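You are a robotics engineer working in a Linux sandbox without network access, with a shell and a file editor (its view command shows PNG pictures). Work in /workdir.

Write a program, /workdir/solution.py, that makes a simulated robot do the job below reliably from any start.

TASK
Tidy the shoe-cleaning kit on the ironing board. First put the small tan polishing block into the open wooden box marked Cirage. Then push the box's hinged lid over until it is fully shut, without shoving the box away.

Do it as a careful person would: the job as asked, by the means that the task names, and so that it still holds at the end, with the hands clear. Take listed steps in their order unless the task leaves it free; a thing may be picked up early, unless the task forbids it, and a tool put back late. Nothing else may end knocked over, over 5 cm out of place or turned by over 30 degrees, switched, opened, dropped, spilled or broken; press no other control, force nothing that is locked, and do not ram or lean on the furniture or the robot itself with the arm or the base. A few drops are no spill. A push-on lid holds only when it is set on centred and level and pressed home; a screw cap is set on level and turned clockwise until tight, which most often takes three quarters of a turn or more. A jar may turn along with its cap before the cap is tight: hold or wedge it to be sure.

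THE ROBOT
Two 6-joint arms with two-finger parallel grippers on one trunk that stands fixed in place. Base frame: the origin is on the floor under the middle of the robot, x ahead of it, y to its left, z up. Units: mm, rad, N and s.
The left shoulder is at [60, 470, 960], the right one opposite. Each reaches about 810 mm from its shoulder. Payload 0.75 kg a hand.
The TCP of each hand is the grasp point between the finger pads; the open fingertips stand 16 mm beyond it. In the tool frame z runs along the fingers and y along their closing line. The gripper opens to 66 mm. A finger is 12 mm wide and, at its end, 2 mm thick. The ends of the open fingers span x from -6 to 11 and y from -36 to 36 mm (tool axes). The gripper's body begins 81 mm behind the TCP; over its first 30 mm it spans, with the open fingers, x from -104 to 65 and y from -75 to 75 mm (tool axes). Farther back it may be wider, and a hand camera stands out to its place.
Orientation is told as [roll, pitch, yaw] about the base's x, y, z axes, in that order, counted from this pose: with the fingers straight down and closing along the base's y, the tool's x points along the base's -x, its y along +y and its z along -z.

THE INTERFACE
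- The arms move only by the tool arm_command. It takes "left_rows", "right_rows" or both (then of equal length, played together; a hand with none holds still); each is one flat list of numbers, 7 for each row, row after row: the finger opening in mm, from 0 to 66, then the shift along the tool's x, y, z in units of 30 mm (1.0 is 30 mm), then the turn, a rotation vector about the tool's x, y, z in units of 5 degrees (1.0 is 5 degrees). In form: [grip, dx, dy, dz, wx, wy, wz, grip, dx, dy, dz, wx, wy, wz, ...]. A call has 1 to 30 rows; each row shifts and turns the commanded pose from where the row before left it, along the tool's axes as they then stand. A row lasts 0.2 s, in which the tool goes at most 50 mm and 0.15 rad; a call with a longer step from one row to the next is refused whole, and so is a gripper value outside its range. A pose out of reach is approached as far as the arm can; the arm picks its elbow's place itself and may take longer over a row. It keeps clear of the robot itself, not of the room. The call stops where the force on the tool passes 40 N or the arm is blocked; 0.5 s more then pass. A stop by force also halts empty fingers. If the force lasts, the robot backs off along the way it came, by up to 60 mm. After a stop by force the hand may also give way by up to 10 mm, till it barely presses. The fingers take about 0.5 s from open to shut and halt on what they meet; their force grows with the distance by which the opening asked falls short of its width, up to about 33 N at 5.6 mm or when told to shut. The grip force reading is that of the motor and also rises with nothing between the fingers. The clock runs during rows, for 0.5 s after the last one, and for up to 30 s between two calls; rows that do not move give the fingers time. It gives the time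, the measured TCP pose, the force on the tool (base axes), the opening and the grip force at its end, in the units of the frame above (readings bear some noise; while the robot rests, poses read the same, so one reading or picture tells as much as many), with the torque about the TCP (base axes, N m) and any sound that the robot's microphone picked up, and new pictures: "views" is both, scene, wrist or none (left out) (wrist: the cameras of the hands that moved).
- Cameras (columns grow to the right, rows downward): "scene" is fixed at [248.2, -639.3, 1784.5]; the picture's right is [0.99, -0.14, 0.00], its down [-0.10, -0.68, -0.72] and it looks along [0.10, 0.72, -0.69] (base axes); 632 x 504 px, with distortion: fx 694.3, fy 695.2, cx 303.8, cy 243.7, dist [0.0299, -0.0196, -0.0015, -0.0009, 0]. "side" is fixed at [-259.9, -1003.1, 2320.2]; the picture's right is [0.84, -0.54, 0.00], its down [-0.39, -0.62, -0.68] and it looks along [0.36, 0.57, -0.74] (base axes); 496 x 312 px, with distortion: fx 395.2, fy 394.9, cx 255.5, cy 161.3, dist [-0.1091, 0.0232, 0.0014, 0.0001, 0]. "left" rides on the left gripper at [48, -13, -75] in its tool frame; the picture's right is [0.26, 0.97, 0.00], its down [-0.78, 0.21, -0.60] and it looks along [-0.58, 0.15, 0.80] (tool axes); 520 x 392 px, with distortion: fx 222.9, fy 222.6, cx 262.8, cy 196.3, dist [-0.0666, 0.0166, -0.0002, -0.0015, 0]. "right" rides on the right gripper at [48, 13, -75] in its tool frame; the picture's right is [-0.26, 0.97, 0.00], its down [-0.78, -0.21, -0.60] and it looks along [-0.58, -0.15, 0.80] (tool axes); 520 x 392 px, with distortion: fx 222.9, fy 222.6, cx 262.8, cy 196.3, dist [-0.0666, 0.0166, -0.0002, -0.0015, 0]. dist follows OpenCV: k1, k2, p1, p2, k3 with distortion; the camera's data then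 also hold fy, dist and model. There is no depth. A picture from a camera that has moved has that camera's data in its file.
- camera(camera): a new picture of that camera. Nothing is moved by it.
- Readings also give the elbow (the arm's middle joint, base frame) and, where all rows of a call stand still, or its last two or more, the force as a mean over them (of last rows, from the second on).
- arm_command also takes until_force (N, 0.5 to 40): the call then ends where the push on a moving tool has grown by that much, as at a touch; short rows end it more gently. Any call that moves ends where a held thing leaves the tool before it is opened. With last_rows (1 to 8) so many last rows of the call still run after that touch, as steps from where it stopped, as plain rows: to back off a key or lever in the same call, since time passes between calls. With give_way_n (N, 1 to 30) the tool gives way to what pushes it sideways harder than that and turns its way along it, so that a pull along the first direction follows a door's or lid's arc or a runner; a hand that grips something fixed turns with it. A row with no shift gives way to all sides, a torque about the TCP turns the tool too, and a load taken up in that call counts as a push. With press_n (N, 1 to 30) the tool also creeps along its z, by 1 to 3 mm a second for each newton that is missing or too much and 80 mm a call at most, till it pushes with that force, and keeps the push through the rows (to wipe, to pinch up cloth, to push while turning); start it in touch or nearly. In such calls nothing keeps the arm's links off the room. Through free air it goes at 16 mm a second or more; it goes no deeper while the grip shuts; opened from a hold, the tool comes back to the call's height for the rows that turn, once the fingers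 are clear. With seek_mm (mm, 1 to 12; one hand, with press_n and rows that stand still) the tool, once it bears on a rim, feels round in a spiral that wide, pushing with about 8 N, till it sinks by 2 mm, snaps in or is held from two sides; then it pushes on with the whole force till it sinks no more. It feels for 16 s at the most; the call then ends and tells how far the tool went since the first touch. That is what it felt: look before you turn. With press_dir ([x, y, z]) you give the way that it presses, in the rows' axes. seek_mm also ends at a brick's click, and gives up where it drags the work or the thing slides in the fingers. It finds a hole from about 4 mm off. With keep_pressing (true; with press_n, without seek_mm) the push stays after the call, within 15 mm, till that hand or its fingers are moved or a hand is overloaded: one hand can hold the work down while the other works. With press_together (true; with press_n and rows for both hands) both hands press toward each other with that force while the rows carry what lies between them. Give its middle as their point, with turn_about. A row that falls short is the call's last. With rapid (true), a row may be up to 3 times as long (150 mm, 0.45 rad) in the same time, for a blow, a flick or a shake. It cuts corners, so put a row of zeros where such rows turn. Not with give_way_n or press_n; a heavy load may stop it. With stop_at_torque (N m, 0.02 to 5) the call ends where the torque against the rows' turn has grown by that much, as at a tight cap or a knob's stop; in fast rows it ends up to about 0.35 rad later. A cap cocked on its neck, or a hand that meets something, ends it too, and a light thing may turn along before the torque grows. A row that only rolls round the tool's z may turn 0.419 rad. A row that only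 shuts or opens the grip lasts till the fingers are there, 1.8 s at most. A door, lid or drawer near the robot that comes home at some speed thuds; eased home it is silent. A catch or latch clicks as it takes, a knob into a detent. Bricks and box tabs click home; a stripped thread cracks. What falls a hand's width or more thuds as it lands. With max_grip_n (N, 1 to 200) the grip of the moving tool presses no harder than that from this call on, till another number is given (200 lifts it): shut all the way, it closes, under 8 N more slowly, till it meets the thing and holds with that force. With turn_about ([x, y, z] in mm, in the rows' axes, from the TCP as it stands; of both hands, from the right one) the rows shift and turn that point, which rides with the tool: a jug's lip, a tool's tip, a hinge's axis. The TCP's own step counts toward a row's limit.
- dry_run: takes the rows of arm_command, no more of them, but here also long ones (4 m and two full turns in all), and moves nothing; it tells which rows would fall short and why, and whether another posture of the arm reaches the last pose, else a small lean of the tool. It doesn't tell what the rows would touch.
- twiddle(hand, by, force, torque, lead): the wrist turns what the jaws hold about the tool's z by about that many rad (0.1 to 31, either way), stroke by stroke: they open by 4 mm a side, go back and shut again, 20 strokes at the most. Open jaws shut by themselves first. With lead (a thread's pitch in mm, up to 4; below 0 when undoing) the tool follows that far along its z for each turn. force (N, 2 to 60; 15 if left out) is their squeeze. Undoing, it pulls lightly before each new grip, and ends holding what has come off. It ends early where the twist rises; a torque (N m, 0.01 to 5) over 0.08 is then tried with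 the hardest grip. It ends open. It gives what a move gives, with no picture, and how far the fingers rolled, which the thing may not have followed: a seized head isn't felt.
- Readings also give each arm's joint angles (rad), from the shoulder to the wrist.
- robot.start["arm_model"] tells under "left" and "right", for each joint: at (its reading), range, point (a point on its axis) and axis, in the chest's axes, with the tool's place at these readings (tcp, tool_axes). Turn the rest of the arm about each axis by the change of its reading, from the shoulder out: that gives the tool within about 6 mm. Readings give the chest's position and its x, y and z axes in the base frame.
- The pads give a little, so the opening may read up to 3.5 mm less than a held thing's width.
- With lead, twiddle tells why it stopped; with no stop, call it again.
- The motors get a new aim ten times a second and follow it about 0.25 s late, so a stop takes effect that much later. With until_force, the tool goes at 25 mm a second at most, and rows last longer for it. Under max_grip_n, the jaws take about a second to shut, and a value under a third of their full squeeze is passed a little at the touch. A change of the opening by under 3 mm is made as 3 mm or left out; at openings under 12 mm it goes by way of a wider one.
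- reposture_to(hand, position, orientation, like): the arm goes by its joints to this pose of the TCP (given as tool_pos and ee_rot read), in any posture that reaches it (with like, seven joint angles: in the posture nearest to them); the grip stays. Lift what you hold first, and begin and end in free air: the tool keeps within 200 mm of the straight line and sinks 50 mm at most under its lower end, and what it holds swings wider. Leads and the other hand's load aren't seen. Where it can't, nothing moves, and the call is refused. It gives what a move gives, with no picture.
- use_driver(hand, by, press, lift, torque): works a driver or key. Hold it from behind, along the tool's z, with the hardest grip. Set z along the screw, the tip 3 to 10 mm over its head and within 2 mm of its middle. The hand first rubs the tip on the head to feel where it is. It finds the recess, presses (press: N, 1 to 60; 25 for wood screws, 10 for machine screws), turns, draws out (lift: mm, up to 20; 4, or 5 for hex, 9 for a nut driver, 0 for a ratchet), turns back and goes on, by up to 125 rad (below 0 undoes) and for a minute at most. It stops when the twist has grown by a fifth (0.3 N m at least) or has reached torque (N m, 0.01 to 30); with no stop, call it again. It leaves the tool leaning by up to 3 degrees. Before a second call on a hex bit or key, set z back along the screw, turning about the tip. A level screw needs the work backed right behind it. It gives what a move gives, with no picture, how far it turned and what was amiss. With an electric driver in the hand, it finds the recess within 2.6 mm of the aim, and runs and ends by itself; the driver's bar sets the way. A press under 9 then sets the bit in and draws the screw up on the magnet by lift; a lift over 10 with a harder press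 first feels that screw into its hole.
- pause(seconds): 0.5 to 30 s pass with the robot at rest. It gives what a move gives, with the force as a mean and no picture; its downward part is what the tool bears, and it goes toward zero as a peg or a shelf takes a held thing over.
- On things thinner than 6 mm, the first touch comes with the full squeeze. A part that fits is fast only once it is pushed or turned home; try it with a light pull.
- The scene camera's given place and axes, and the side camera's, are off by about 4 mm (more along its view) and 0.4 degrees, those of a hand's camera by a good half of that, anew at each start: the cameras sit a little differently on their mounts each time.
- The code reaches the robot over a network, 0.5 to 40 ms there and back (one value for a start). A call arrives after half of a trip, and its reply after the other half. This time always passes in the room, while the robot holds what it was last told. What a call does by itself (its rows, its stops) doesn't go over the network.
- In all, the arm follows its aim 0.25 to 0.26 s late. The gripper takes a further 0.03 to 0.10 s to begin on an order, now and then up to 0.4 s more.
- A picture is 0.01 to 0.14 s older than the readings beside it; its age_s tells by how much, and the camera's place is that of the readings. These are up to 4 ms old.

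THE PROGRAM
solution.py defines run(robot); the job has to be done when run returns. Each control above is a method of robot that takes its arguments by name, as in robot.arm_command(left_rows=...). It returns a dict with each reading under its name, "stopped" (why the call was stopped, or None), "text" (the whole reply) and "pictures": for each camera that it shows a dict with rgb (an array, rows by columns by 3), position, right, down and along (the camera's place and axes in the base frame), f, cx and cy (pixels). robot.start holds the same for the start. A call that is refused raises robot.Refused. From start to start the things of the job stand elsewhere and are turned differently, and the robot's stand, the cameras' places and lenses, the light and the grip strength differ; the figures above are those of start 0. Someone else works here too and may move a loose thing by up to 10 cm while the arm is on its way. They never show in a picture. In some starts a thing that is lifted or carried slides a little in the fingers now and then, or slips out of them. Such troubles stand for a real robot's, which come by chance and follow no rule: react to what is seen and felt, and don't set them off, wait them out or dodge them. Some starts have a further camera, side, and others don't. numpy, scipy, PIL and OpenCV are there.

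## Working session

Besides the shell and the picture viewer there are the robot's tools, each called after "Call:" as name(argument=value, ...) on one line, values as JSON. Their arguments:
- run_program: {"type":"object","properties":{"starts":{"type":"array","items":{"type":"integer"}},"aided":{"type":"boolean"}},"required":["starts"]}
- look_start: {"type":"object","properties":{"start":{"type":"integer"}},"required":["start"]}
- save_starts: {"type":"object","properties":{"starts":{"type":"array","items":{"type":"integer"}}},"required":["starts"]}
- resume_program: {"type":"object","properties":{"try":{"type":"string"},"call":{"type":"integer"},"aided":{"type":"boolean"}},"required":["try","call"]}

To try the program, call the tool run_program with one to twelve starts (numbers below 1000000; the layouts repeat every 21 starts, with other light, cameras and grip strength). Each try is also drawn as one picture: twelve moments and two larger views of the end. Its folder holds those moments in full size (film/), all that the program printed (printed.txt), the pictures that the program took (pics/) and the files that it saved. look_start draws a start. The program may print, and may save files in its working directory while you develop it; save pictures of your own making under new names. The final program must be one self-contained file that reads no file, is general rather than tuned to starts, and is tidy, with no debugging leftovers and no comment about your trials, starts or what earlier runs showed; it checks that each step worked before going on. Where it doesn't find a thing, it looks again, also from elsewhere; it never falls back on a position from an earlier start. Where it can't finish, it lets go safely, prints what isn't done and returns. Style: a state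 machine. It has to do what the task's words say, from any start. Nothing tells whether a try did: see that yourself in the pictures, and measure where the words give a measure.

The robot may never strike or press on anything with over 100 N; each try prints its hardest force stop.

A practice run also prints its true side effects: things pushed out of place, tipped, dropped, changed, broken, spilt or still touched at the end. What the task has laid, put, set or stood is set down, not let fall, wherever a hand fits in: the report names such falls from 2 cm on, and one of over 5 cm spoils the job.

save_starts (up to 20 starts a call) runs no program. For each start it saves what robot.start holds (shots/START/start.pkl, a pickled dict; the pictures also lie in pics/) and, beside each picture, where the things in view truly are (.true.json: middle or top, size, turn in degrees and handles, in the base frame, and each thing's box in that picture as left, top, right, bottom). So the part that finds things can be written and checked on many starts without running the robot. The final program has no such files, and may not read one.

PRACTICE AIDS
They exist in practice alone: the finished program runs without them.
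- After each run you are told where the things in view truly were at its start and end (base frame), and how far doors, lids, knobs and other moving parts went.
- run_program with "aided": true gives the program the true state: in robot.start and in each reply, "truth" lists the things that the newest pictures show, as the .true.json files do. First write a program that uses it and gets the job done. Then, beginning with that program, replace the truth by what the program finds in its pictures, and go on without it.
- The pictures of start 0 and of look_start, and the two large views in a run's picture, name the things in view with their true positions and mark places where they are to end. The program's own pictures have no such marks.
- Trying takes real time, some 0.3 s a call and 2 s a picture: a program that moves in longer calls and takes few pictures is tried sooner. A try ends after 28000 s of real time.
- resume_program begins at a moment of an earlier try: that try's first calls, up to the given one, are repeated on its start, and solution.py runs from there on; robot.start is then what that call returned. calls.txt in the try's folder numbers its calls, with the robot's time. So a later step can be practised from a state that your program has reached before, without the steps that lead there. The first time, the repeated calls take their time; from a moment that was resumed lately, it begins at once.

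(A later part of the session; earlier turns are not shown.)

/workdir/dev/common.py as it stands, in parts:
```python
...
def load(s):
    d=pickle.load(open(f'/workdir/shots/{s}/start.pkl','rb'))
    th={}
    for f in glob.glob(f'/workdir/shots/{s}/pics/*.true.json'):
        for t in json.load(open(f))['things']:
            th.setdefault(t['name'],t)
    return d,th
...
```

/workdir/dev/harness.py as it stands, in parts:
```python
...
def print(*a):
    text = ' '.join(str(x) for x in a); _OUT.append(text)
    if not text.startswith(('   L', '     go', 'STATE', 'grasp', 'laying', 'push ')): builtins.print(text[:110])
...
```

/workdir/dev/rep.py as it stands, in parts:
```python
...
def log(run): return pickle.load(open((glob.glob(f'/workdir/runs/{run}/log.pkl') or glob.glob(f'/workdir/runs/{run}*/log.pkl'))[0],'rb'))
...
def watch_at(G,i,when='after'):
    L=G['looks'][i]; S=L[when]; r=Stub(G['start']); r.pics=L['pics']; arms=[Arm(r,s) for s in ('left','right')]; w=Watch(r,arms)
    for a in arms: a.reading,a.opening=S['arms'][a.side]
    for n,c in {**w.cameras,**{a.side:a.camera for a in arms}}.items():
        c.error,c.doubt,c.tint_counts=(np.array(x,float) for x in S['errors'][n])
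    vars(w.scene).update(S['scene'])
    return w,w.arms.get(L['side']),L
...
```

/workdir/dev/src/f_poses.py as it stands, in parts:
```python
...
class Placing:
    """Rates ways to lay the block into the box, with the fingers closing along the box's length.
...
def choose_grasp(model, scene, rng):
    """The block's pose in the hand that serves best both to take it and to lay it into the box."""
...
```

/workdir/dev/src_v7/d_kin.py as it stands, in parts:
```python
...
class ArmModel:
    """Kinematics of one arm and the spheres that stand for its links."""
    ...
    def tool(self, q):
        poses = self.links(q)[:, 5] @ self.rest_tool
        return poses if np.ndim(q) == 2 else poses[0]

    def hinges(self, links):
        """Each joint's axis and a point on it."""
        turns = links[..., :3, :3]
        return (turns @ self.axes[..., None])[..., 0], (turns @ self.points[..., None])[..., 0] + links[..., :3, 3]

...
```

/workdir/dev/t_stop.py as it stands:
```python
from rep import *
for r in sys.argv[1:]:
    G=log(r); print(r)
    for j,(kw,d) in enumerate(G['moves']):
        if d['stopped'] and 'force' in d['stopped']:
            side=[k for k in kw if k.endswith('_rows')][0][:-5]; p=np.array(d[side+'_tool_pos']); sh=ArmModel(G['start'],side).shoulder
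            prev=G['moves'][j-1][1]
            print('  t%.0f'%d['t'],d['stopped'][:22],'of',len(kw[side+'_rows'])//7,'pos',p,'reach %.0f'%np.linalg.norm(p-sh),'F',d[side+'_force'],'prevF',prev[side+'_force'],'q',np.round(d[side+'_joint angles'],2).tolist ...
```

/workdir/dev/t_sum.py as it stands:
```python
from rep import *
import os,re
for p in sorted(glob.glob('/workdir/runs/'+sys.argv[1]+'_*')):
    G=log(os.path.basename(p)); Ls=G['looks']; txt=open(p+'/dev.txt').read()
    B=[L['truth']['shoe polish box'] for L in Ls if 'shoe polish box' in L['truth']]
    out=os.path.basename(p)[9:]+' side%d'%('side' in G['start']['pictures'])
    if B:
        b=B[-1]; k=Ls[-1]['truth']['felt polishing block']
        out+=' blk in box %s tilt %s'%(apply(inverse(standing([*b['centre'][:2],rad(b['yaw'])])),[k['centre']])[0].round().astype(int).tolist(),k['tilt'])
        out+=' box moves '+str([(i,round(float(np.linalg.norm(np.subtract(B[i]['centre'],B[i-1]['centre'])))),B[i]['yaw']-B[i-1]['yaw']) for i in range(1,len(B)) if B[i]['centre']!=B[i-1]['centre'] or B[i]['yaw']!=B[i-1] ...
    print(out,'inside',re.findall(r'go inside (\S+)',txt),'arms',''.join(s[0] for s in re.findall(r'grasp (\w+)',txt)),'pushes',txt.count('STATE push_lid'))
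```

Call:
run_program(starts=[629,650,671,692], aided=true)

```text
start 629: the program ran to its end; ended at 316 s after 173 calls; force stops 11, the hardest at 40 N; side effects: none; picture: runs/025_start629/film.png
truly, at the start (base frame, mm): felt polishing block middle [307.0, 27.0, 895.0], turned 108.0 degrees; shoe polish box middle [475.0, -17.0, 929.0], turned 117.0 degrees; shoe polish box lid middle [407.0, -52.0, 1039.0], turned to 100.3 degrees (shut 0.0, open 105.0); napkin middle [448.0, -560.0, 881.0], its own corners [[340.0, -466.0, 880.0], [340.0, -471.0, 881.0], [346.0, -470.0, 882.0], [350.0, -467.0, 883.0]], 26% lying open; lids drawer middle [588.0, -390.0, 1316.0], slid to 0.0 (shut 0.0, open 133.0); radish drawer middle [588.0, -570.0, 1316.0], slid to 0.0 (shut 0.0, open 133.0); creased napkin middle [452.0, -295.0, 880.0], its own corners [[333.0, -168.0, 880.0], [322.0, -394.0, 883.0], [553.0, -408.0, 880.0], [565.0, -185.0, 881.0]], 100% lying open; ironing board middle [447.0, -399.0, 439.0], turned -90.0 degrees; back kitchen light switch middle [700.0, 460.0, 1193.0], turned to 22.0 degrees (shut -22.0, open 22.0); pegs drawer middle [588.0, -210.0, 1316.0], slid to 0.0 (shut 0.0, open 133.0); bay drawer middle [588.0, -390.0, 1466.0], slid to 0.0 (shut 0.0, open 133.0); leek drawer middle [588.0, -750.0, 1316.0], slid to 0.0 (shut 0.0, open 133.0); spice jar middle [594.0, -390.0, 1466.0], turned -90.0 degrees; thyme drawer middle [588.0, -570.0, 1466.0], slid to 0.0 (shut 0.0, open 133.0)
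truly, at the end (base frame, mm): felt polishing block middle [531.0, -45.0, 901.0], turned 177.0 degrees; shoe polish box middle [528.0, -45.0, 929.0], turned 107.0 degrees; shoe polish box lid middle [528.0, -44.0, 983.0], turned to -0.0 degrees (shut 0.0, open 105.0); string drawer middle [588.0, -30.0, 1316.0], slid to 0.0 (shut 0.0, open 133.0); corks drawer middle [588.0, 150.0, 1316.0], slid to 0.0 (shut 0.0, open 133.0); creased napkin middle [452.0, -295.0, 880.0], its own corners [[333.0, -168.0, 880.0], [322.0, -394.0, 883.0], [553.0, -408.0, 880.0], [565.0, -185.0, 881.0]], 100% lying open; pegs drawer middle [588.0, -210.0, 1316.0], slid to 0.0 (shut 0.0, open 133.0); back kitchen light switch middle [700.0, 460.0, 1193.0], turned to 22.0 degrees (shut -22.0, open 22.0); soap drawer middle [588.0, -30.0, 1466.0], slid to 0.0 (shut 0.0, open 133.0)
truly, parts that move: shoe polish box lid turns from 0 (shut) to 105 (open) degrees: 100.3 at the start, -0 to 105 on the way, -0 at the end; lids drawer slides from 0 (shut) to 133 (open) mm: 0 at the start, 0 to 0 on the way, 0 at the end; radish drawer slides from 0 (shut) to 133 (open) mm: 0 at the start, 0 to 0 on the way, 0 at the end; back kitchen light switch turns from -22 (shut) to 22 (open) degrees: 22 at the start, 22 to 22 on the way, 22 at the end; pegs drawer slides from 0 (shut) to 133 (open) mm: 0 at the start, 0 to 0 on the way, 0 at the end; bay drawer slides from 0 (shut) to 133 (open) mm: 0 at the start, 0 to 0 on the way, 0 at the end; leek drawer slides from 0 (shut) to 133 (open) mm: 0 at the start, 0 to 0 on the way, 0 at the end; thyme drawer slides from 0 (shut) to 133 (open) mm: 0 at the start, 0 to 0 on the way, 0 at the end
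reach_block: the box is not where it was
lower_block: the arm stopped: stopped in row 7 (right hand): the force on the tool passed its limit at 40 N (t
carry_block: the arm stopped: stopped in row 4 (right hand): the force on the tool passed its limit at 40 N (t
carry_block: the arm stopped: stopped in row 7 (right hand): the force on the tool passed its limit at 40 N (t
carry_block: the arm stopped: stopped in row 6 (right hand): the force on the tool passed its limit at 40 N (t
release_block: the arm stopped: stopped in row 9 (right hand): the force on the tool passed its limit at 40 N 
back_off: the arm stopped: stopped in row 14 (right hand): the force on the tool passed its limit at 40 N (the
back_off: the arm stopped: stopped in row 8 (right hand): the force on the tool passed its limit at 40 N (the 
back_off: the arm stopped: stopped in row 5 (right hand): the force on the tool passed its limit at 40 N (the 
back_off: the arm stopped: stopped in row 3 (right hand): the force on the tool passed its limit at 40 N (the 
back_off: the arm stopped: stopped in row 3 (right hand): the force on the tool passed its limit at 40 N (the 
back_off: the arm stopped: stopped in row 8 (right hand): the force on the tool passed its limit at 40 N (the 
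   !! call 163 heard thud
The block is in the box and the lid is shut.
cpu 201 s, sim 316 s, looks 58

start 650: the program ran to its end; ended at 387 s after 177 calls; force stops 8, the hardest at 40 N; side effects: none; picture: runs/025_start650/film.png
truly, at the start (base frame, mm): felt polishing block middle [307.0, 27.0, 895.0], turned 108.0 degrees; shoe polish box middle [475.0, -17.0, 929.0], turned 117.0 degrees; shoe polish box lid middle [407.0, -52.0, 1039.0], turned to 100.3 degrees (shut 0.0, open 105.0); napkin middle [448.0, -560.0, 881.0], its own corners [[340.0, -466.0, 880.0], [340.0, -471.0, 881.0], [346.0, -470.0, 882.0], [350.0, -467.0, 883.0]], 26% lying open; lids drawer middle [588.0, -390.0, 1316.0], slid to 0.0 (shut 0.0, open 133.0); radish drawer middle [588.0, -570.0, 1316.0], slid to 0.0 (shut 0.0, open 133.0); creased napkin middle [452.0, -295.0, 880.0], its own corners [[333.0, -168.0, 880.0], [322.0, -394.0, 883.0], [553.0, -408.0, 880.0], [565.0, -185.0, 881.0]], 100% lying open; ironing board middle [447.0, -399.0, 439.0], turned -90.0 degrees; back kitchen light switch middle [700.0, 460.0, 1193.0], turned to 22.0 degrees (shut -22.0, open 22.0); pegs drawer middle [588.0, -210.0, 1316.0], slid to 0.0 (shut 0.0, open 133.0); bay drawer middle [588.0, -390.0, 1466.0], slid to 0.0 (shut 0.0, open 133.0); leek drawer middle [588.0, -750.0, 1316.0], slid to 0.0 (shut 0.0, open 133.0); thyme drawer middle [588.0, -570.0, 1466.0], slid to 0.0 (shut 0.0, open 133.0)
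truly, at the end (base frame, mm): felt polishing block middle [480.0, -15.0, 901.0], turned 1.0 degrees; shoe polish box middle [475.0, -17.0, 929.0], turned 117.0 degrees; shoe polish box lid middle [476.0, -17.0, 983.0], turned to -0.0 degrees (shut 0.0, open 105.0); string drawer middle [588.0, -30.0, 1316.0], slid to 0.0 (shut 0.0, open 133.0); creased napkin middle [452.0, -295.0, 880.0], its own corners [[333.0, -168.0, 880.0], [322.0, -394.0, 883.0], [553.0, -408.0, 880.0], [565.0, -185.0, 881.0]], 100% lying open; corks drawer middle [588.0, 150.0, 1316.0], slid to 0.0 (shut 0.0, open 133.0); pegs drawer middle [588.0, -210.0, 1316.0], slid to 0.0 (shut 0.0, open 133.0); back kitchen light switch middle [700.0, 460.0, 1193.0], turned to 22.0 degrees (shut -22.0, open 22.0)
truly, parts that move: shoe polish box lid turns from 0 (shut) to 105 (open) degrees: 100.3 at the start, -0 to 100.7 on the way, -0 at the end; lids drawer slides from 0 (shut) to 133 (open) mm: 0 at the start, 0 to 0 on the way, 0 at the end; radish drawer slides from 0 (shut) to 133 (open) mm: 0 at the start, 0 to 0 on the way, 0 at the end; back kitchen light switch turns from -22 (shut) to 22 (open) degrees: 22 at the start, 22 to 22 on the way, 22 at the end; pegs drawer slides from 0 (shut) to 133 (open) mm: 0 at the start, 0 to 0 on the way, 0 at the end; bay drawer slides from 0 (shut) to 133 (open) mm: 0 at the start, 0 to 0 on the way, 0 at the end; leek drawer slides from 0 (shut) to 133 (open) mm: 0 at the start, 0 to 0 on the way, 0 at the end; thyme drawer slides from 0 (shut) to 133 (open) mm: 0 at the start, 0 to 0 on the way, 0 at the end
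take_block: the arm stopped: stopped in row 6 (right hand): the force on the tool passed its limit at 40 N (th
reach_block: the arm stopped: stopped in row 4 (right hand): the force on the tool passed its limit at 40 N (t
take_block: the arm stopped: stopped in row 4 (right hand): the force on the tool passed its limit at 40 N (th
reach_block: the arm stopped: stopped in row 6 (right hand): the force on the tool passed its limit at 40 N (t
take_block: the arm stopped: stopped in row 5 (right hand): the force on the tool passed its limit at 40 N (th
carry_block: the arm stopped: stopped in row 5 (right hand): the force on the tool passed its limit at 40 N (t
release_block: the arm stopped: stopped in row 14 (right hand): the force on the tool passed its limit at 40 N
back_off: the arm stopped: stopped in row 4 (right hand): the force on the tool passed its limit at 40 N (the 
   !! call 170 heard thud
The block is in the box and the lid is shut.
cpu 248 s, sim 386 s, looks 56

start 671: the program ran to its end; ended at 404 s after 217 calls; force stops 7, the hardest at 40 N; side effects: none; picture: runs/025_start671/film.png
truly, at the start (base frame, mm): felt polishing block middle [307.0, 27.0, 895.0], turned 108.0 degrees; shoe polish box middle [475.0, -17.0, 929.0], turned 117.0 degrees; shoe polish box lid middle [407.0, -52.0, 1039.0], turned to 100.3 degrees (shut 0.0, open 105.0); napkin middle [448.0, -560.0, 881.0], its own corners [[340.0, -466.0, 880.0], [340.0, -471.0, 881.0], [346.0, -470.0, 882.0], [350.0, -467.0, 883.0]], 26% lying open; lids drawer middle [588.0, -390.0, 1316.0], slid to 0.0 (shut 0.0, open 133.0); radish drawer middle [588.0, -570.0, 1316.0], slid to 0.0 (shut 0.0, open 133.0); creased napkin middle [452.0, -295.0, 880.0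], its own corners [[333.0, -168.0, 880.0], [322.0, -394.0, 883.0], [553.0, -408.0, 880.0], [565.0, -185.0, 881.0]], 100% lying open; ironing board middle [447.0, -399.0, 439.0], turned -90.0 degrees; pegs drawer middle [588.0, -210.0, 1316.0], slid to 0.0 (shut 0.0, open 133.0); bay drawer middle [588.0, -390.0, 1466.0], slid to 0.0 (shut 0.0, open 133.0); spice jar middle [594.0, -390.0, 1466.0], turned -90.0 degrees; thyme drawer middle [588.0, -570.0, 1466.0], slid to 0.0 (shut 0.0, open 133.0); spice jar middle [594.0, -570.0, 1466.0], turned -90.0 degrees
truly, at the end (base frame, mm): felt polishing block middle [482.0, -21.0, 901.0], turned 177.0 degrees; shoe polish box middle [478.0, -20.0, 929.0], turned 117.0 degrees; shoe polish box lid middle [479.0, -20.0, 983.0], turned to -0.0 degrees (shut 0.0, open 105.0); string drawer middle [588.0, -30.0, 1316.0], slid to 0.0 (shut 0.0, open 133.0); creased napkin middle [452.0, -295.0, 880.0], its own corners [[333.0, -168.0, 880.0], [322.0, -394.0, 883.0], [553.0, -408.0, 880.0], [565.0, -185.0, 881.0]], 100% lying open; corks drawer middle [588.0, 150.0, 1316.0], slid to 0.0 (shut 0.0, open 133.0); pegs drawer middle [588.0, -210.0, 1316.0], slid to 0.0 (shut 0.0, open 133.0)
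truly, parts that move: shoe polish box lid turns from 0 (shut) to 105 (open) degrees: 100.3 at the start, -0 to 102 on the way, -0 at the end; lids drawer slides from 0 (shut) to 133 (open) mm: 0 at the start, 0 to 0 on the way, 0 at the end; radish drawer slides from 0 (shut) to 133 (open) mm: 0 at the start, 0 to 0 on the way, 0 at the end; pegs drawer slides from 0 (shut) to 133 (open) mm: 0 at the start, 0 to 0 on the way, 0 at the end; bay drawer slides from 0 (shut) to 133 (open) mm: 0 at the start, 0 to 0 on the way, 0 at the end; thyme drawer slides from 0 (shut) to 133 (open) mm: 0 at the start, 0 to 0 on the way, 0 at the end; corks drawer slides from 0 (shut) to 133 (open) mm: 0 at the start, 0 to 0 on the way, 0 at the end; leek drawer slides from 0 (shut) to 133 (open) mm: 0 at the start, 0 to 0 on the way, 0 at the end
reach_block: the block is not where it was
lower_block: the arm stopped: stopped in row 7 (right hand): the force on the tool passed its limit at 40 N (t
carry_block: the arm stopped: stopped in row 6 (right hand): the force on the tool passed its limit at 40 N (t
carry_block: the arm stopped: stopped in row 7 (right hand): the force on the tool passed its limit at 40 N (t
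release_block: the arm stopped: stopped in row 9 (right hand): the force on the tool passed its limit at 40 N 
back_off: the arm stopped: stopped in row 9 (right hand): the force on the tool passed its limit at 40 N (the 
back_off: the arm stopped: stopped in row 8 (right hand): the force on the tool passed its limit at 40 N (the 
back_off: the arm stopped: stopped in row 6 (right hand): the force on the tool passed its limit at 40 N (the 
   !! call 210 heard thud
The block is in the box and the lid is shut.
cpu 260 s, sim 404 s, looks 70

start 692: the program ran to its end; ended at 190 s after 99 calls; force stops 0; side effects: none; picture: runs/025_start692/film.png
truly, at the start (base frame, mm): felt polishing block middle [307.0, 27.0, 895.0], turned 108.0 degrees; shoe polish box middle [475.0, -17.0, 929.0], turned 117.0 degrees; shoe polish box lid middle [407.0, -52.0, 1039.0], turned to 100.3 degrees (shut 0.0, open 105.0); napkin middle [448.0, -560.0, 881.0], its own corners [[340.0, -466.0, 880.0], [340.0, -471.0, 881.0], [346.0, -470.0, 882.0], [350.0, -467.0, 883.0]], 26% lying open; lids drawer middle [588.0, -390.0, 1316.0], slid to 0.0 (shut 0.0, open 133.0); radish drawer middle [588.0, -570.0, 1316.0], slid to 0.0 (shut 0.0, open 133.0); creased napkin middle [452.0, -295.0, 880.0], its own corners [[333.0, -168.0, 880.0], [322.0, -394.0, 883.0], [553.0, -408.0, 880.0], [565.0, -185.0, 881.0]], 100% lying open; ironing board middle [447.0, -399.0, 439.0], turned -90.0 degrees; pegs drawer middle [588.0, -210.0, 1316.0], slid to 0.0 (shut 0.0, open 133.0); bay drawer middle [588.0, -390.0, 1466.0], slid to 0.0 (shut 0.0, open 133.0)
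truly, at the end (base frame, mm): felt polishing block middle [496.0, -60.0, 901.0], turned 43.0 degrees; shoe polish box middle [475.0, -17.0, 929.0], turned 118.0 degrees; shoe polish box lid middle [476.0, -16.0, 983.0], turned to -0.0 degrees (shut 0.0, open 105.0); napkin middle [448.0, -560.0, 881.0], its own corners [[340.0, -466.0, 880.0], [340.0, -471.0, 881.0], [346.0, -470.0, 882.0], [350.0, -467.0, 883.0]], 26% lying open; lids drawer middle [588.0, -390.0, 1316.0], slid to 0.0 (shut 0.0, open 133.0); string drawer middle [588.0, -30.0, 1316.0], slid to 0.0 (shut 0.0, open 133.0); radish drawer middle [588.0, -570.0, 1316.0], slid to 0.0 (shut 0.0, open 133.0); corks drawer middle [588.0, 150.0, 1316.0], slid to 0.0 (shut 0.0, open 133.0); creased napkin middle [452.0, -295.0, 880.0], its own corners [[333.0, -168.0, 880.0], [322.0, -394.0, 883.0], [553.0, -408.0, 880.0], [565.0, -185.0, 881.0]], 100% lying open; ironing board middle [447.0, -399.0, 439.0], turned -90.0 degrees; pegs drawer middle [588.0, -210.0, 1316.0], slid to 0.0 (shut 0.0, open 133.0); bay drawer middle [588.0, -390.0, 1466.0], slid to 0.0 (shut 0.0, open 133.0); soap drawer middle [588.0, -30.0, 1466.0], slid to 0.0 (shut 0.0, open 133.0)
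truly, parts that move: shoe polish box lid turns from 0 (shut) to 105 (open) degrees: 100.3 at the start, -0 to 104.3 on the way, -0 at the end; lids drawer slides from 0 (shut) to 133 (open) mm: 0 at the start, 0 to 0 on the way, 0 at the end; radish drawer slides from 0 (shut) to 133 (open) mm: 0 at the start, 0 to 0 on the way, 0 at the end; pegs drawer slides from 0 (shut) to 133 (open) mm: 0 at the start, 0 to 0 on the way, 0 at the end; bay drawer slides from 0 (shut) to 133 (open) mm: 0 at the start, 0 to 0 on the way, 0 at the end; corks drawer slides from 0 (shut) to 133 (open) mm: 0 at the start, 0 to 0 on the way, 0 at the end; string drawer slides from 0 (shut) to 133 (open) mm: 0 at the start, 0 to 0 on the way, 0 at the end; leek drawer slides from 0 (shut) to 133 (open) mm: 0 at the start, 0 to 0 on the way, 0 at the end
   !! call 92 heard thud
The block is in the box and the lid is shut.
cpu 120 s, sim 190 s, looks 33
```

```bash
cd /workdir/dev; python t_sum.py 025; cat > t_fric.py <<'E'
from rep import *
import os
def jac(m,q):
    links=m.links(q); ax,pt=m.hinges(links); tcp=(links[0,5]@m.rest_tool)[:3,3]
    return np.hstack([np.cross(ax[0],tcp-pt[0])/1000,ax[0]])   # rows: joints
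rows=[]
for p in sorted(glob.glob('/workdir/runs/0[12][0-9]_*/log.pkl')):
    G=pickle.load(open(p,'rb'))
    if not isinstance(G,dict) or not G.get('moves'): continue
    name=p.split('/')[-2]; M={s:ArmModel(G['start'],s) for s in ('left','right')}
    for kw,d in G['moves']:
        side=[k for k in kw if k.endswith('_rows')][0][:-5]; m=M[side]; q=np.array(d[side+'_joint angles'])[m.joints]
        tau=jac(m,q)@np.r_[d[side+'_force'],d[side+'_torque']]
        reach=np.linalg.norm(m.tool(q)[:2,3]-m.shoulder[:2])
        rows.append((name,side,q,tau,np.linalg.norm(d[side+'_force']),bool(d['stopped'] and 'force' in d['stopped']),reach))
pickle.dump(rows,open('fric.pkl','wb'))
for name in sorted({r[0] for r in rows})[-26:]:
    for side in ('left','right'):
        R=[r for r in rows if r[0]==name and r[1]==side]
        if len(R)<8: continue
        T=np.abs([r[3] for r in R]); print(name[:3],name[9:],side[0],len(R),'tau95',np.round(np.percentile(T,95,axis=0)[:4],2).tolist(),'min elbow %.2f Fmax %.0f stops %d'%(min(r[2][2] for r in R),max(r[4] for r in R),sum(r[5] for r in R)))
E
OMP_NUM_THREADS=1 python t_fric.py
```

```text
629 side0 blk in box [-1, -3, 22] tilt 0 box moves [(4, 60, -10.0)] inside ['0.95'] arms rrrr pushes 1
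650 side0 blk in box [0, -5, 22] tilt 0 box moves [] inside ['0.96'] arms rrrrrrrr pushes 1
671 side0 blk in box [-3, -3, 22] tilt 0 box moves [(49, 4, 0.0)] inside ['0.99'] arms lllrrrrr pushes 1
692 side0 blk in box [-48, 2, 22] tilt 0 box moves [(19, 1, 1.0), (20, 1, 0.0)] inside ['0.96'] arms lll pushes 1
022 511 r 42 tau95 [3.04, 3.6, 6.17, 1.14] min elbow 0.84 Fmax 32 stops 0
023 1043 r 33 tau95 [4.46, 4.0, 6.85, 1.08] min elbow 0.72 Fmax 38 stops 0
023 608 l 35 tau95 [2.34, 4.38, 6.67, 0.44] min elbow 0.45 Fmax 39 stops 0
023 609 r 39 tau95 [3.08, 3.47, 6.52, 1.45] min elbow 0.75 Fmax 31 stops 0
023 610 l 53 tau95 [2.05, 3.98, 5.3, 0.87] min elbow 0.95 Fmax 25 stops 0
023 611 r 38 tau95 [2.28, 3.15, 6.46, 0.87] min elbow 0.94 Fmax 29 stops 0
023 612 r 33 tau95 [3.47, 3.16, 6.36, 1.5] min elbow 1.06 Fmax 23 stops 0
023 613 r 34 tau95 [4.8, 4.41, 6.77, 1.19] min elbow 0.81 Fmax 34 stops 0
023 614 r 49 tau95 [4.13, 3.95, 5.04, 1.37] min elbow 0.83 Fmax 29 stops 0
023 615 l 49 tau95 [1.87, 3.95, 6.53, 0.78] min elbow 0.68 Fmax 39 stops 0
023 616 r 45 tau95 [2.33, 3.35, 6.38, 1.11] min elbow 0.85 Fmax 31 stops 0
023 617 r 32 tau95 [1.99, 4.26, 6.85, 0.74] min elbow 0.86 Fmax 31 stops 0
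024 609 r 32 tau95 [1.96, 4.14, 7.68, 0.54] min elbow 0.77 Fmax 34 stops 0
024 619 l 34 tau95 [3.94, 4.21, 7.32, 1.12] min elbow 0.75 Fmax 38 stops 0
024 622 r 32 tau95 [3.07, 4.14, 6.14, 0.77] min elbow 0.74 Fmax 31 stops 0
024 623 r 37 tau95 [3.67, 3.72, 7.06, 1.03] min elbow 0.72 Fmax 34 stops 0
024 629 r 107 tau95 [2.98, 4.66, 5.47, 0.88] min elbow 0.98 Fmax 28 stops 0
024 630 r 51 tau95 [1.9, 4.39, 7.61, 0.79] min elbow 0.71 Fmax 35 stops 0
024 640 l 35 tau95 [3.58, 3.87, 7.31, 1.02] min elbow 0.74 Fmax 37 stops 0
024 643 r 30 tau95 [2.88, 4.0, 6.21, 0.68] min elbow 0.73 Fmax 31 stops 0
024 650 l 18 tau95 [0.9, 4.21, 5.16, 0.39] min elbow 1.61 Fmax 18 stops 0
024 650 r 62 tau95 [3.61, 4.57, 8.08, 1.03] min elbow 0.31 Fmax 38 stops 6
024 651 r 35 tau95 [2.28, 4.49, 7.79, 0.64] min elbow 0.57 Fmax 38 stops 0
025 629 r 59 tau95 [4.15, 4.7, 7.91, 1.14] min elbow 0.46 Fmax 38 stops 11
025 650 r 67 tau95 [3.13, 4.87, 7.85, 0.56] min elbow 0.25 Fmax 40 stops 8
025 671 l 8 tau95 [1.39, 1.18, 5.38, 0.58] min elbow 1.55 Fmax 17 stops 0
025 671 r 71 tau95 [2.76, 7.55, 8.4, 1.28] min elbow 0.54 Fmax 38 stops 7
025 692 l 35 tau95 [1.54, 4.29, 6.81, 0.5] min elbow 0.71 Fmax 36 stops 0
```

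```bash
cd /workdir/dev; OMP_NUM_THREADS=1 python t_stop.py 025_start650 025_start671 025_start629 | sed 's/stopped in row//; s/(righ\?//; s/prevF \[[^]]*\]//; s/None//' | cut -c1-150; for r in 025_start650 025_start671 025_start692 023_start608; do grep "^grasp\|^laying" ../runs/$r/dev.txt | cut -c1-70 | tr -s ' ' | uniq | head -8 | tr '\n' ';'; echo; done
```

```text
025_start650
  t86  6  of 6 pos [298.1  49.7 904.3] reach 574 F [-2.5, -7.5, -1.8]  q [1.18, 0.96, 0.0, 0.53, -0.1, 1.68, -0.68] 
  t117  4  of 6 pos [272.3  64.2 935. ] reach 575 F [-11.9, -29.2, -7.8]  q [1.2, 0.92, 0.0, 0.52, -0.02, 1.69, -0.78] 
  t152  4  of 4 pos [295.8  48.7 905.5] reach 572 F [-12.6, -28.7, -6.4]  q [1.18, 0.95, 0.0, 0.57, -0.09, 1.67, -0.68] 
  t176  6  of 13 pos [294.1  53.9 918.5] reach 575 F [-2.7, -4.2, -0.5]  q [1.18, 0.92, 0.0, 0.58, -0.08, 1.65, -0.69] 
  t210  5  of 5 pos [296.8  46.4 904.1] reach 571 F [-5.9, -11.1, -1.7]  q [1.17, 0.92, 0.0, 0.63, -0.09, 1.63, -0.68] 
  t263  5  of 10 pos [291.5  40.9 938.2] reach 561 F [-11.0, -31.0, -7.8]  q [1.22, 0.9, 0.0, 0.55, -0.21, 1.74, -0.69] 
  t333  14  of 14 pos [492.7 -10.6 996. ] reach 632 F [15.9, 15.9, 7.5]  q [0.78, 0.75, 0.0, 0.7, 0.1, 1.26, 0.76] 
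  t345  4  of 8 pos [ 445.    99.3 1118.2] reach 705 F [0.0, 0.2, 1.9]  q [0.89, 0.7, 0.0, 0.61, 0.36, 0.91, 0.89] 
025_start671
  t267  7  of 7 pos [490.   -3.4 993.3] reach 635 F [15.7, 14.5, 7.4]  q [0.78, 0.77, 0.0, 0.67, 0.16, 1.26, 0.71] 
  t280  6  of 11 pos [ 492.1   -2.4 1010.5] reach 639 F [6.3, 5.6, 3.9]  q [0.78, 0.75, 0.0, 0.67, 0.17, 1.25, 0.71] 
  t292  7  of 9 pos [ 498.1   -5.8 1039.7] reach 643 F [-23.3, -21.7, -10.5]  q [0.76, 0.7, 0.0, 0.7, 0.18, 1.2, 0.7] 
  t336  9  of 14 pos [503.8 -18.1 943.2] reach 634 F [16.4, 15.7, 6.0]  q [0.77, 0.87, 0.0, 0.63, 0.07, 1.3, 0.73] 
  t340  9  of 17 pos [503.5 -17.8 980.3] reach 634 F [-2.4, -4.0, -0.1]  q [0.76, 0.81, 0.0, 0.62, 0.1, 1.31, 0.72] 
  t347  8  of 12 pos [511.7 -17.  997.9] reach 641 F [19.3, 16.2, 7.9]  q [0.75, 0.79, 0.0, 0.62, 0.11, 1.27, 0.7] 
  t350  6  of 14 pos [ 508.4  -10.8 1014.4] reach 644 F [8.5, 8.4, 6.8]  q [0.76, 0.77, 0.0, 0.62, 0.14, 1.26, 0.72] 
025_start629
  t180  7  of 7 pos [ 543.9  -25.6 1018. ] reach 659 F [-7.6, -6.4, -4.7]  q [0.7, 0.78, 0.0, 0.62, 0.16, 1.17, 0.82] 
  t189  4  of 6 pos [ 544.2  -28.6 1031.5] reach 659 F [-25.8, -22.5, -11.3]  q [0.69, 0.74, 0.0, 0.66, 0.18, 1.14, 0.81] 
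  t200  7  of 9 pos [ 545.5  -25.8 1039. ] reach 663 F [12.7, 10.4, 5.6]  q [0.69, 0.74, 0.0, 0.65, 0.19, 1.13, 0.81] 
  t210  6  of 8 pos [ 543.8  -27.  1051.5] reach 662 F [-9.7, -8.7, -3.7]  q [0.69, 0.71, 0.0, 0.67, 0.2, 1.11, 0.82] 
  t238  9  of 13 pos [542.5 -41.9 956.6] reach 645 F [-15.0, -14.0, -4.5]  q [0.72, 0.87, 0.0, 0.59, 0.02, 1.27, 0.83] 
  t243  14  of 17 pos [ 548.1  -23.2 1013.2] reach 664 F [-7.1, -5.5, -3.1]  q [0.74, 0.81, 0.0, 0.57, 0.03, 1.18, 0.7] 
  t248  8  of 13 pos [ 558.9  -39.2 1028.4] reach 663 F [-23.6, -20.2, -11.0]  q [0.71, 0.78, 0.0, 0.58, -0.0, 1.19, 0.7] 
  t264  5  of 5 pos [ 427.7  139.1 1158.2] reach 739 F [-12.4, -25.4, -12.1]  q [1.07, 0.75, 0.0, 0.47, -0.2, 0.78, 0.13] 
  t266  3  of 8 pos [ 424.3  138.6 1162.6] reach 738 F [3.8, 7.6, 8.7]  q [1.07, 0.74, 0.0, 0.48, -0.18, 0.78, 0.11] 
  t268  3  of 9 pos [ 415.3  138.1 1166.3] reach 734 F [-13.9, -27.4, -12.0]  q [1.07, 0.71, 0.0, 0.52, -0.15, 0.78, 0.07] 
  t272  8  of 8 pos [ 303.7  135.6 1210.8] reach 699 F [-4.1, -9.0, -6.7]  q [1.18, 0.55, 0.0, 0.58, 0.01, 0.96, -0.5] 
grasp right 80 tight 9;grasp right 75 tight 10;grasp right 74 tight 9;grasp right 73 tight 10;grasp right 75 tight 9;grasp right 76 tight 7;grasp right 78 tight 8;laying 68 [-5. 1.8 -0.4 -0.3 -0.1 8.1 10.2 -9.8 -0.2 -0.3];
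grasp left 61 tight 2;grasp left 68 tight 2;grasp left 303 tight 275;grasp right 12 [ 2.3 0. -0.6 34.9 -2.6];grasp right 336 tight 254;grasp right 12 [-2.7 -0. -0.4 36.8 -2.7];grasp right 63 tight 2;laying 52 [ -0.8 6.1 -0.4 -0.4 -0. 1. 28.7 -16.3 -0.3 -0.4;
grasp left 29 tight 4;grasp left 54 tight 4;laying 20 [-44.9 4.1 0.3 -0.2 0.5 1.1 30.1 -13. -0.2 0.1;grasp left 4 [31.5 93.2 -0.9 -0.3 -0.6 -0.3 -0.2];
grasp left 63 tight 2;grasp left 65 tight 2;laying 62 [ 5.9 -4.7 0.3 0.2 0.3 1.5 -12.6 -2.4 0.2 0.5;grasp left 4 [32.2 93.2 -0.9 -0.4 -0.6 -0.3 -0.4];
```

```bash
cd /workdir/dev; cat > t_split.py <<'E'
from rep import *
import rep
part=int(sys.argv[1]); rng=np.random.default_rng(1)
L0,H0=Placing.LOW.copy(),Placing.HIGH.copy()
rep.persist=lambda search,g: search()
for r in ['023_start608','025_start650','025_start692','024_start609','024_start623','025_start629'][part::2]:
    G=log(r); w,arm,L=watch_at(G,5 if '629' in r else 2); sc=w.scene
    for side in ('left','right'):
        m=w.arms[side].model; out=[]
        for lo,hi in ((-45,45),(-50,-32),(-20,20),(32,50)):
            Placing.LOW[0],Placing.HIGH[0]=lo,hi
            out.append([round(choose_grasp(m,sc,rng).cost) for _ in range(3)])
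        print(r,side,out,flush=True)
E
export OMP_NUM_THREADS=1; python t_split.py 0 > a.txt 2>&1 & python t_split.py 1 > b.txt 2>&1; wait; cat a.txt b.txt
```

```text
Traceback (most recent call last):
  File "/workdir/dev/t_split.py", line 12, in <module>
    out.append([round(choose_grasp(m,sc,rng).cost) for _ in range(3)])
                      ~~~~~~~~~~~~^^^^^^^^^^
  File "<string>", line 1155, in choose_grasp
  File "<string>", line 1072, in grips
TypeError: 'NoneType' object is not subscriptable
025_start650 left [[85, 80, 100], [31, 30, 33], [80, 91, 84], [302, 304, 288]]
025_start650 right [[76, 78, 79], [296, 176, 262], [76, 75, 78], [121, 120, 123]]
024_start609 left [[794, 734, 814], [625, 628, 647], [689, 811, 870], [627, 614, 637]]
024_start609 right [[26, 39, 51], [290, 302, 310], [38, 43, 38], [23, 23, 23]]
025_start629 left [[307, 304, 322], [295, 287, 305], [334, 278, 296], [296, 315, 302]]
025_start629 right [[75, 69, 66], [306, 293, 293], [77, 66, 70], [123, 93, 129]]
```

```bash
cd /workdir/dev; ls; wc -l src/*.py; cat build.py; cat t_split.py
```

```text
a.txt
b.txt
base.py
brief.sh
build.py
c.txt
carve.npy
chk.py
chk2.py
col.py
col2.py
common.py
d.txt
dev.txt
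drop0.pkl
drop1.pkl
e1.py
e10.py
e11.py
e12.py
e2.py
e3.py
e4.py
e5.py
e6.py
e7.py
e8.py
e9.py
ed.py
el0.txt
el1.txt
fake.py
final_v1.py
fk.py
fr.npy
fr2.npy
fric.pkl
h0.png
h10.png
h14.png
h19.png
h3.png
h9.png
harness.py
in4.pkl
in5_0.pkl
in5_1.pkl
lib.py
log.pkl
m0.png
m1.png
m2.py
m_act.png
m_side.png
mont.py
nudges.pkl
o.png
ortho.py
ov.py
ov2.py
ov3.py
r0.pkl
r1.pkl
rep.py
room_n.pkl
room_s.pkl
src
src_v1
src_v2
src_v3
src_v4
src_v5
src_v6
src_v7
swing_noside0.pkl
swing_noside1.pkl
t_blk.py
t_box.py
t_boxmove.py
t_cab.py
t_cand.py
t_carve.py
t_carve2.py
t_clear.py
t_cost.py
t_cpu.py
t_drag.py
t_drop.py
t_e.py
t_edge.py
t_elb.py
t_err.py
t_felt.py
t_fence.py
t_find.py
t_first.py
t_fr.py
t_fric.py
t_g.py
t_geo.py
t_hand.py
t_hard.py
t_held.py
t_hist.py
t_in.py
t_in2.py
t_in3.py
t_in4.py
t_in5.py
t_kin.py
t_lag.py
t_lag2.py
t_lag3.py
t_lag4.py
t_lay.py
t_liderr.py
t_lidgap.py
t_low.py
t_mkroutes.py
t_mv.py
t_plan.py
t_post.py
t_push.py
t_push2.py
t_q.py
t_rep.py
t_rep2.py
t_rim.py
t_room.py
t_room2.py
t_route.py
t_routes.py
t_routes2.py
t_slip.py
t_sph.py
t_split.py
t_stop.py
t_sum.py
t_swing.py
t_swing2.py
t_touch.py
t_touch2.py
t_tr.py
t_unused.py
t_v.py
t_wall.py
t_wall2.py
t_white.py
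t_x.py
t_zoom.py
truth.py
v1.py
v2.py
  168 src/a_head.py
  271 src/b_see.py
  184 src/c_find.py
  127 src/d_kin.py
  216 src/e_plan.py
  338 src/f_poses.py
   90 src/g_arm.py
  146 src/h_watch.py
  389 src/i_job.py
 1929 total
import glob,sys
def source(files=None):
    return ''.join(open(f).read() for f in sorted(glob.glob('/workdir/dev/src/*.py')) if files is None or f.split('/')[-1][0] in files)
if __name__=='__main__':
    s=source()
    if 'dev' in sys.argv: s+=open('/workdir/dev/harness.py').read()
    compile(s,'solution.py','exec')
    open('/workdir/solution.py','w').write(s)
from rep import *
import rep
part=int(sys.argv[1]); rng=np.random.default_rng(1)
L0,H0=Placing.LOW.copy(),Placing.HIGH.copy()
rep.persist=lambda search,g: search()
for r in ['023_start608','025_start650','025_start692','024_start609','024_start623','025_start629'][part::2]:
    G=log(r); w,arm,L=watch_at(G,5 if '629' in r else 2); sc=w.scene
    for side in ('left','right'):
        m=w.arms[side].model; out=[]
        for lo,hi in ((-45,45),(-50,-32),(-20,20),(32,50)):
            Placing.LOW[0],Placing.HIGH[0]=lo,hi
            out.append([round(choose_grasp(m,sc,rng).cost) for _ in range(3)])
        print(r,side,out,flush=True)
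```

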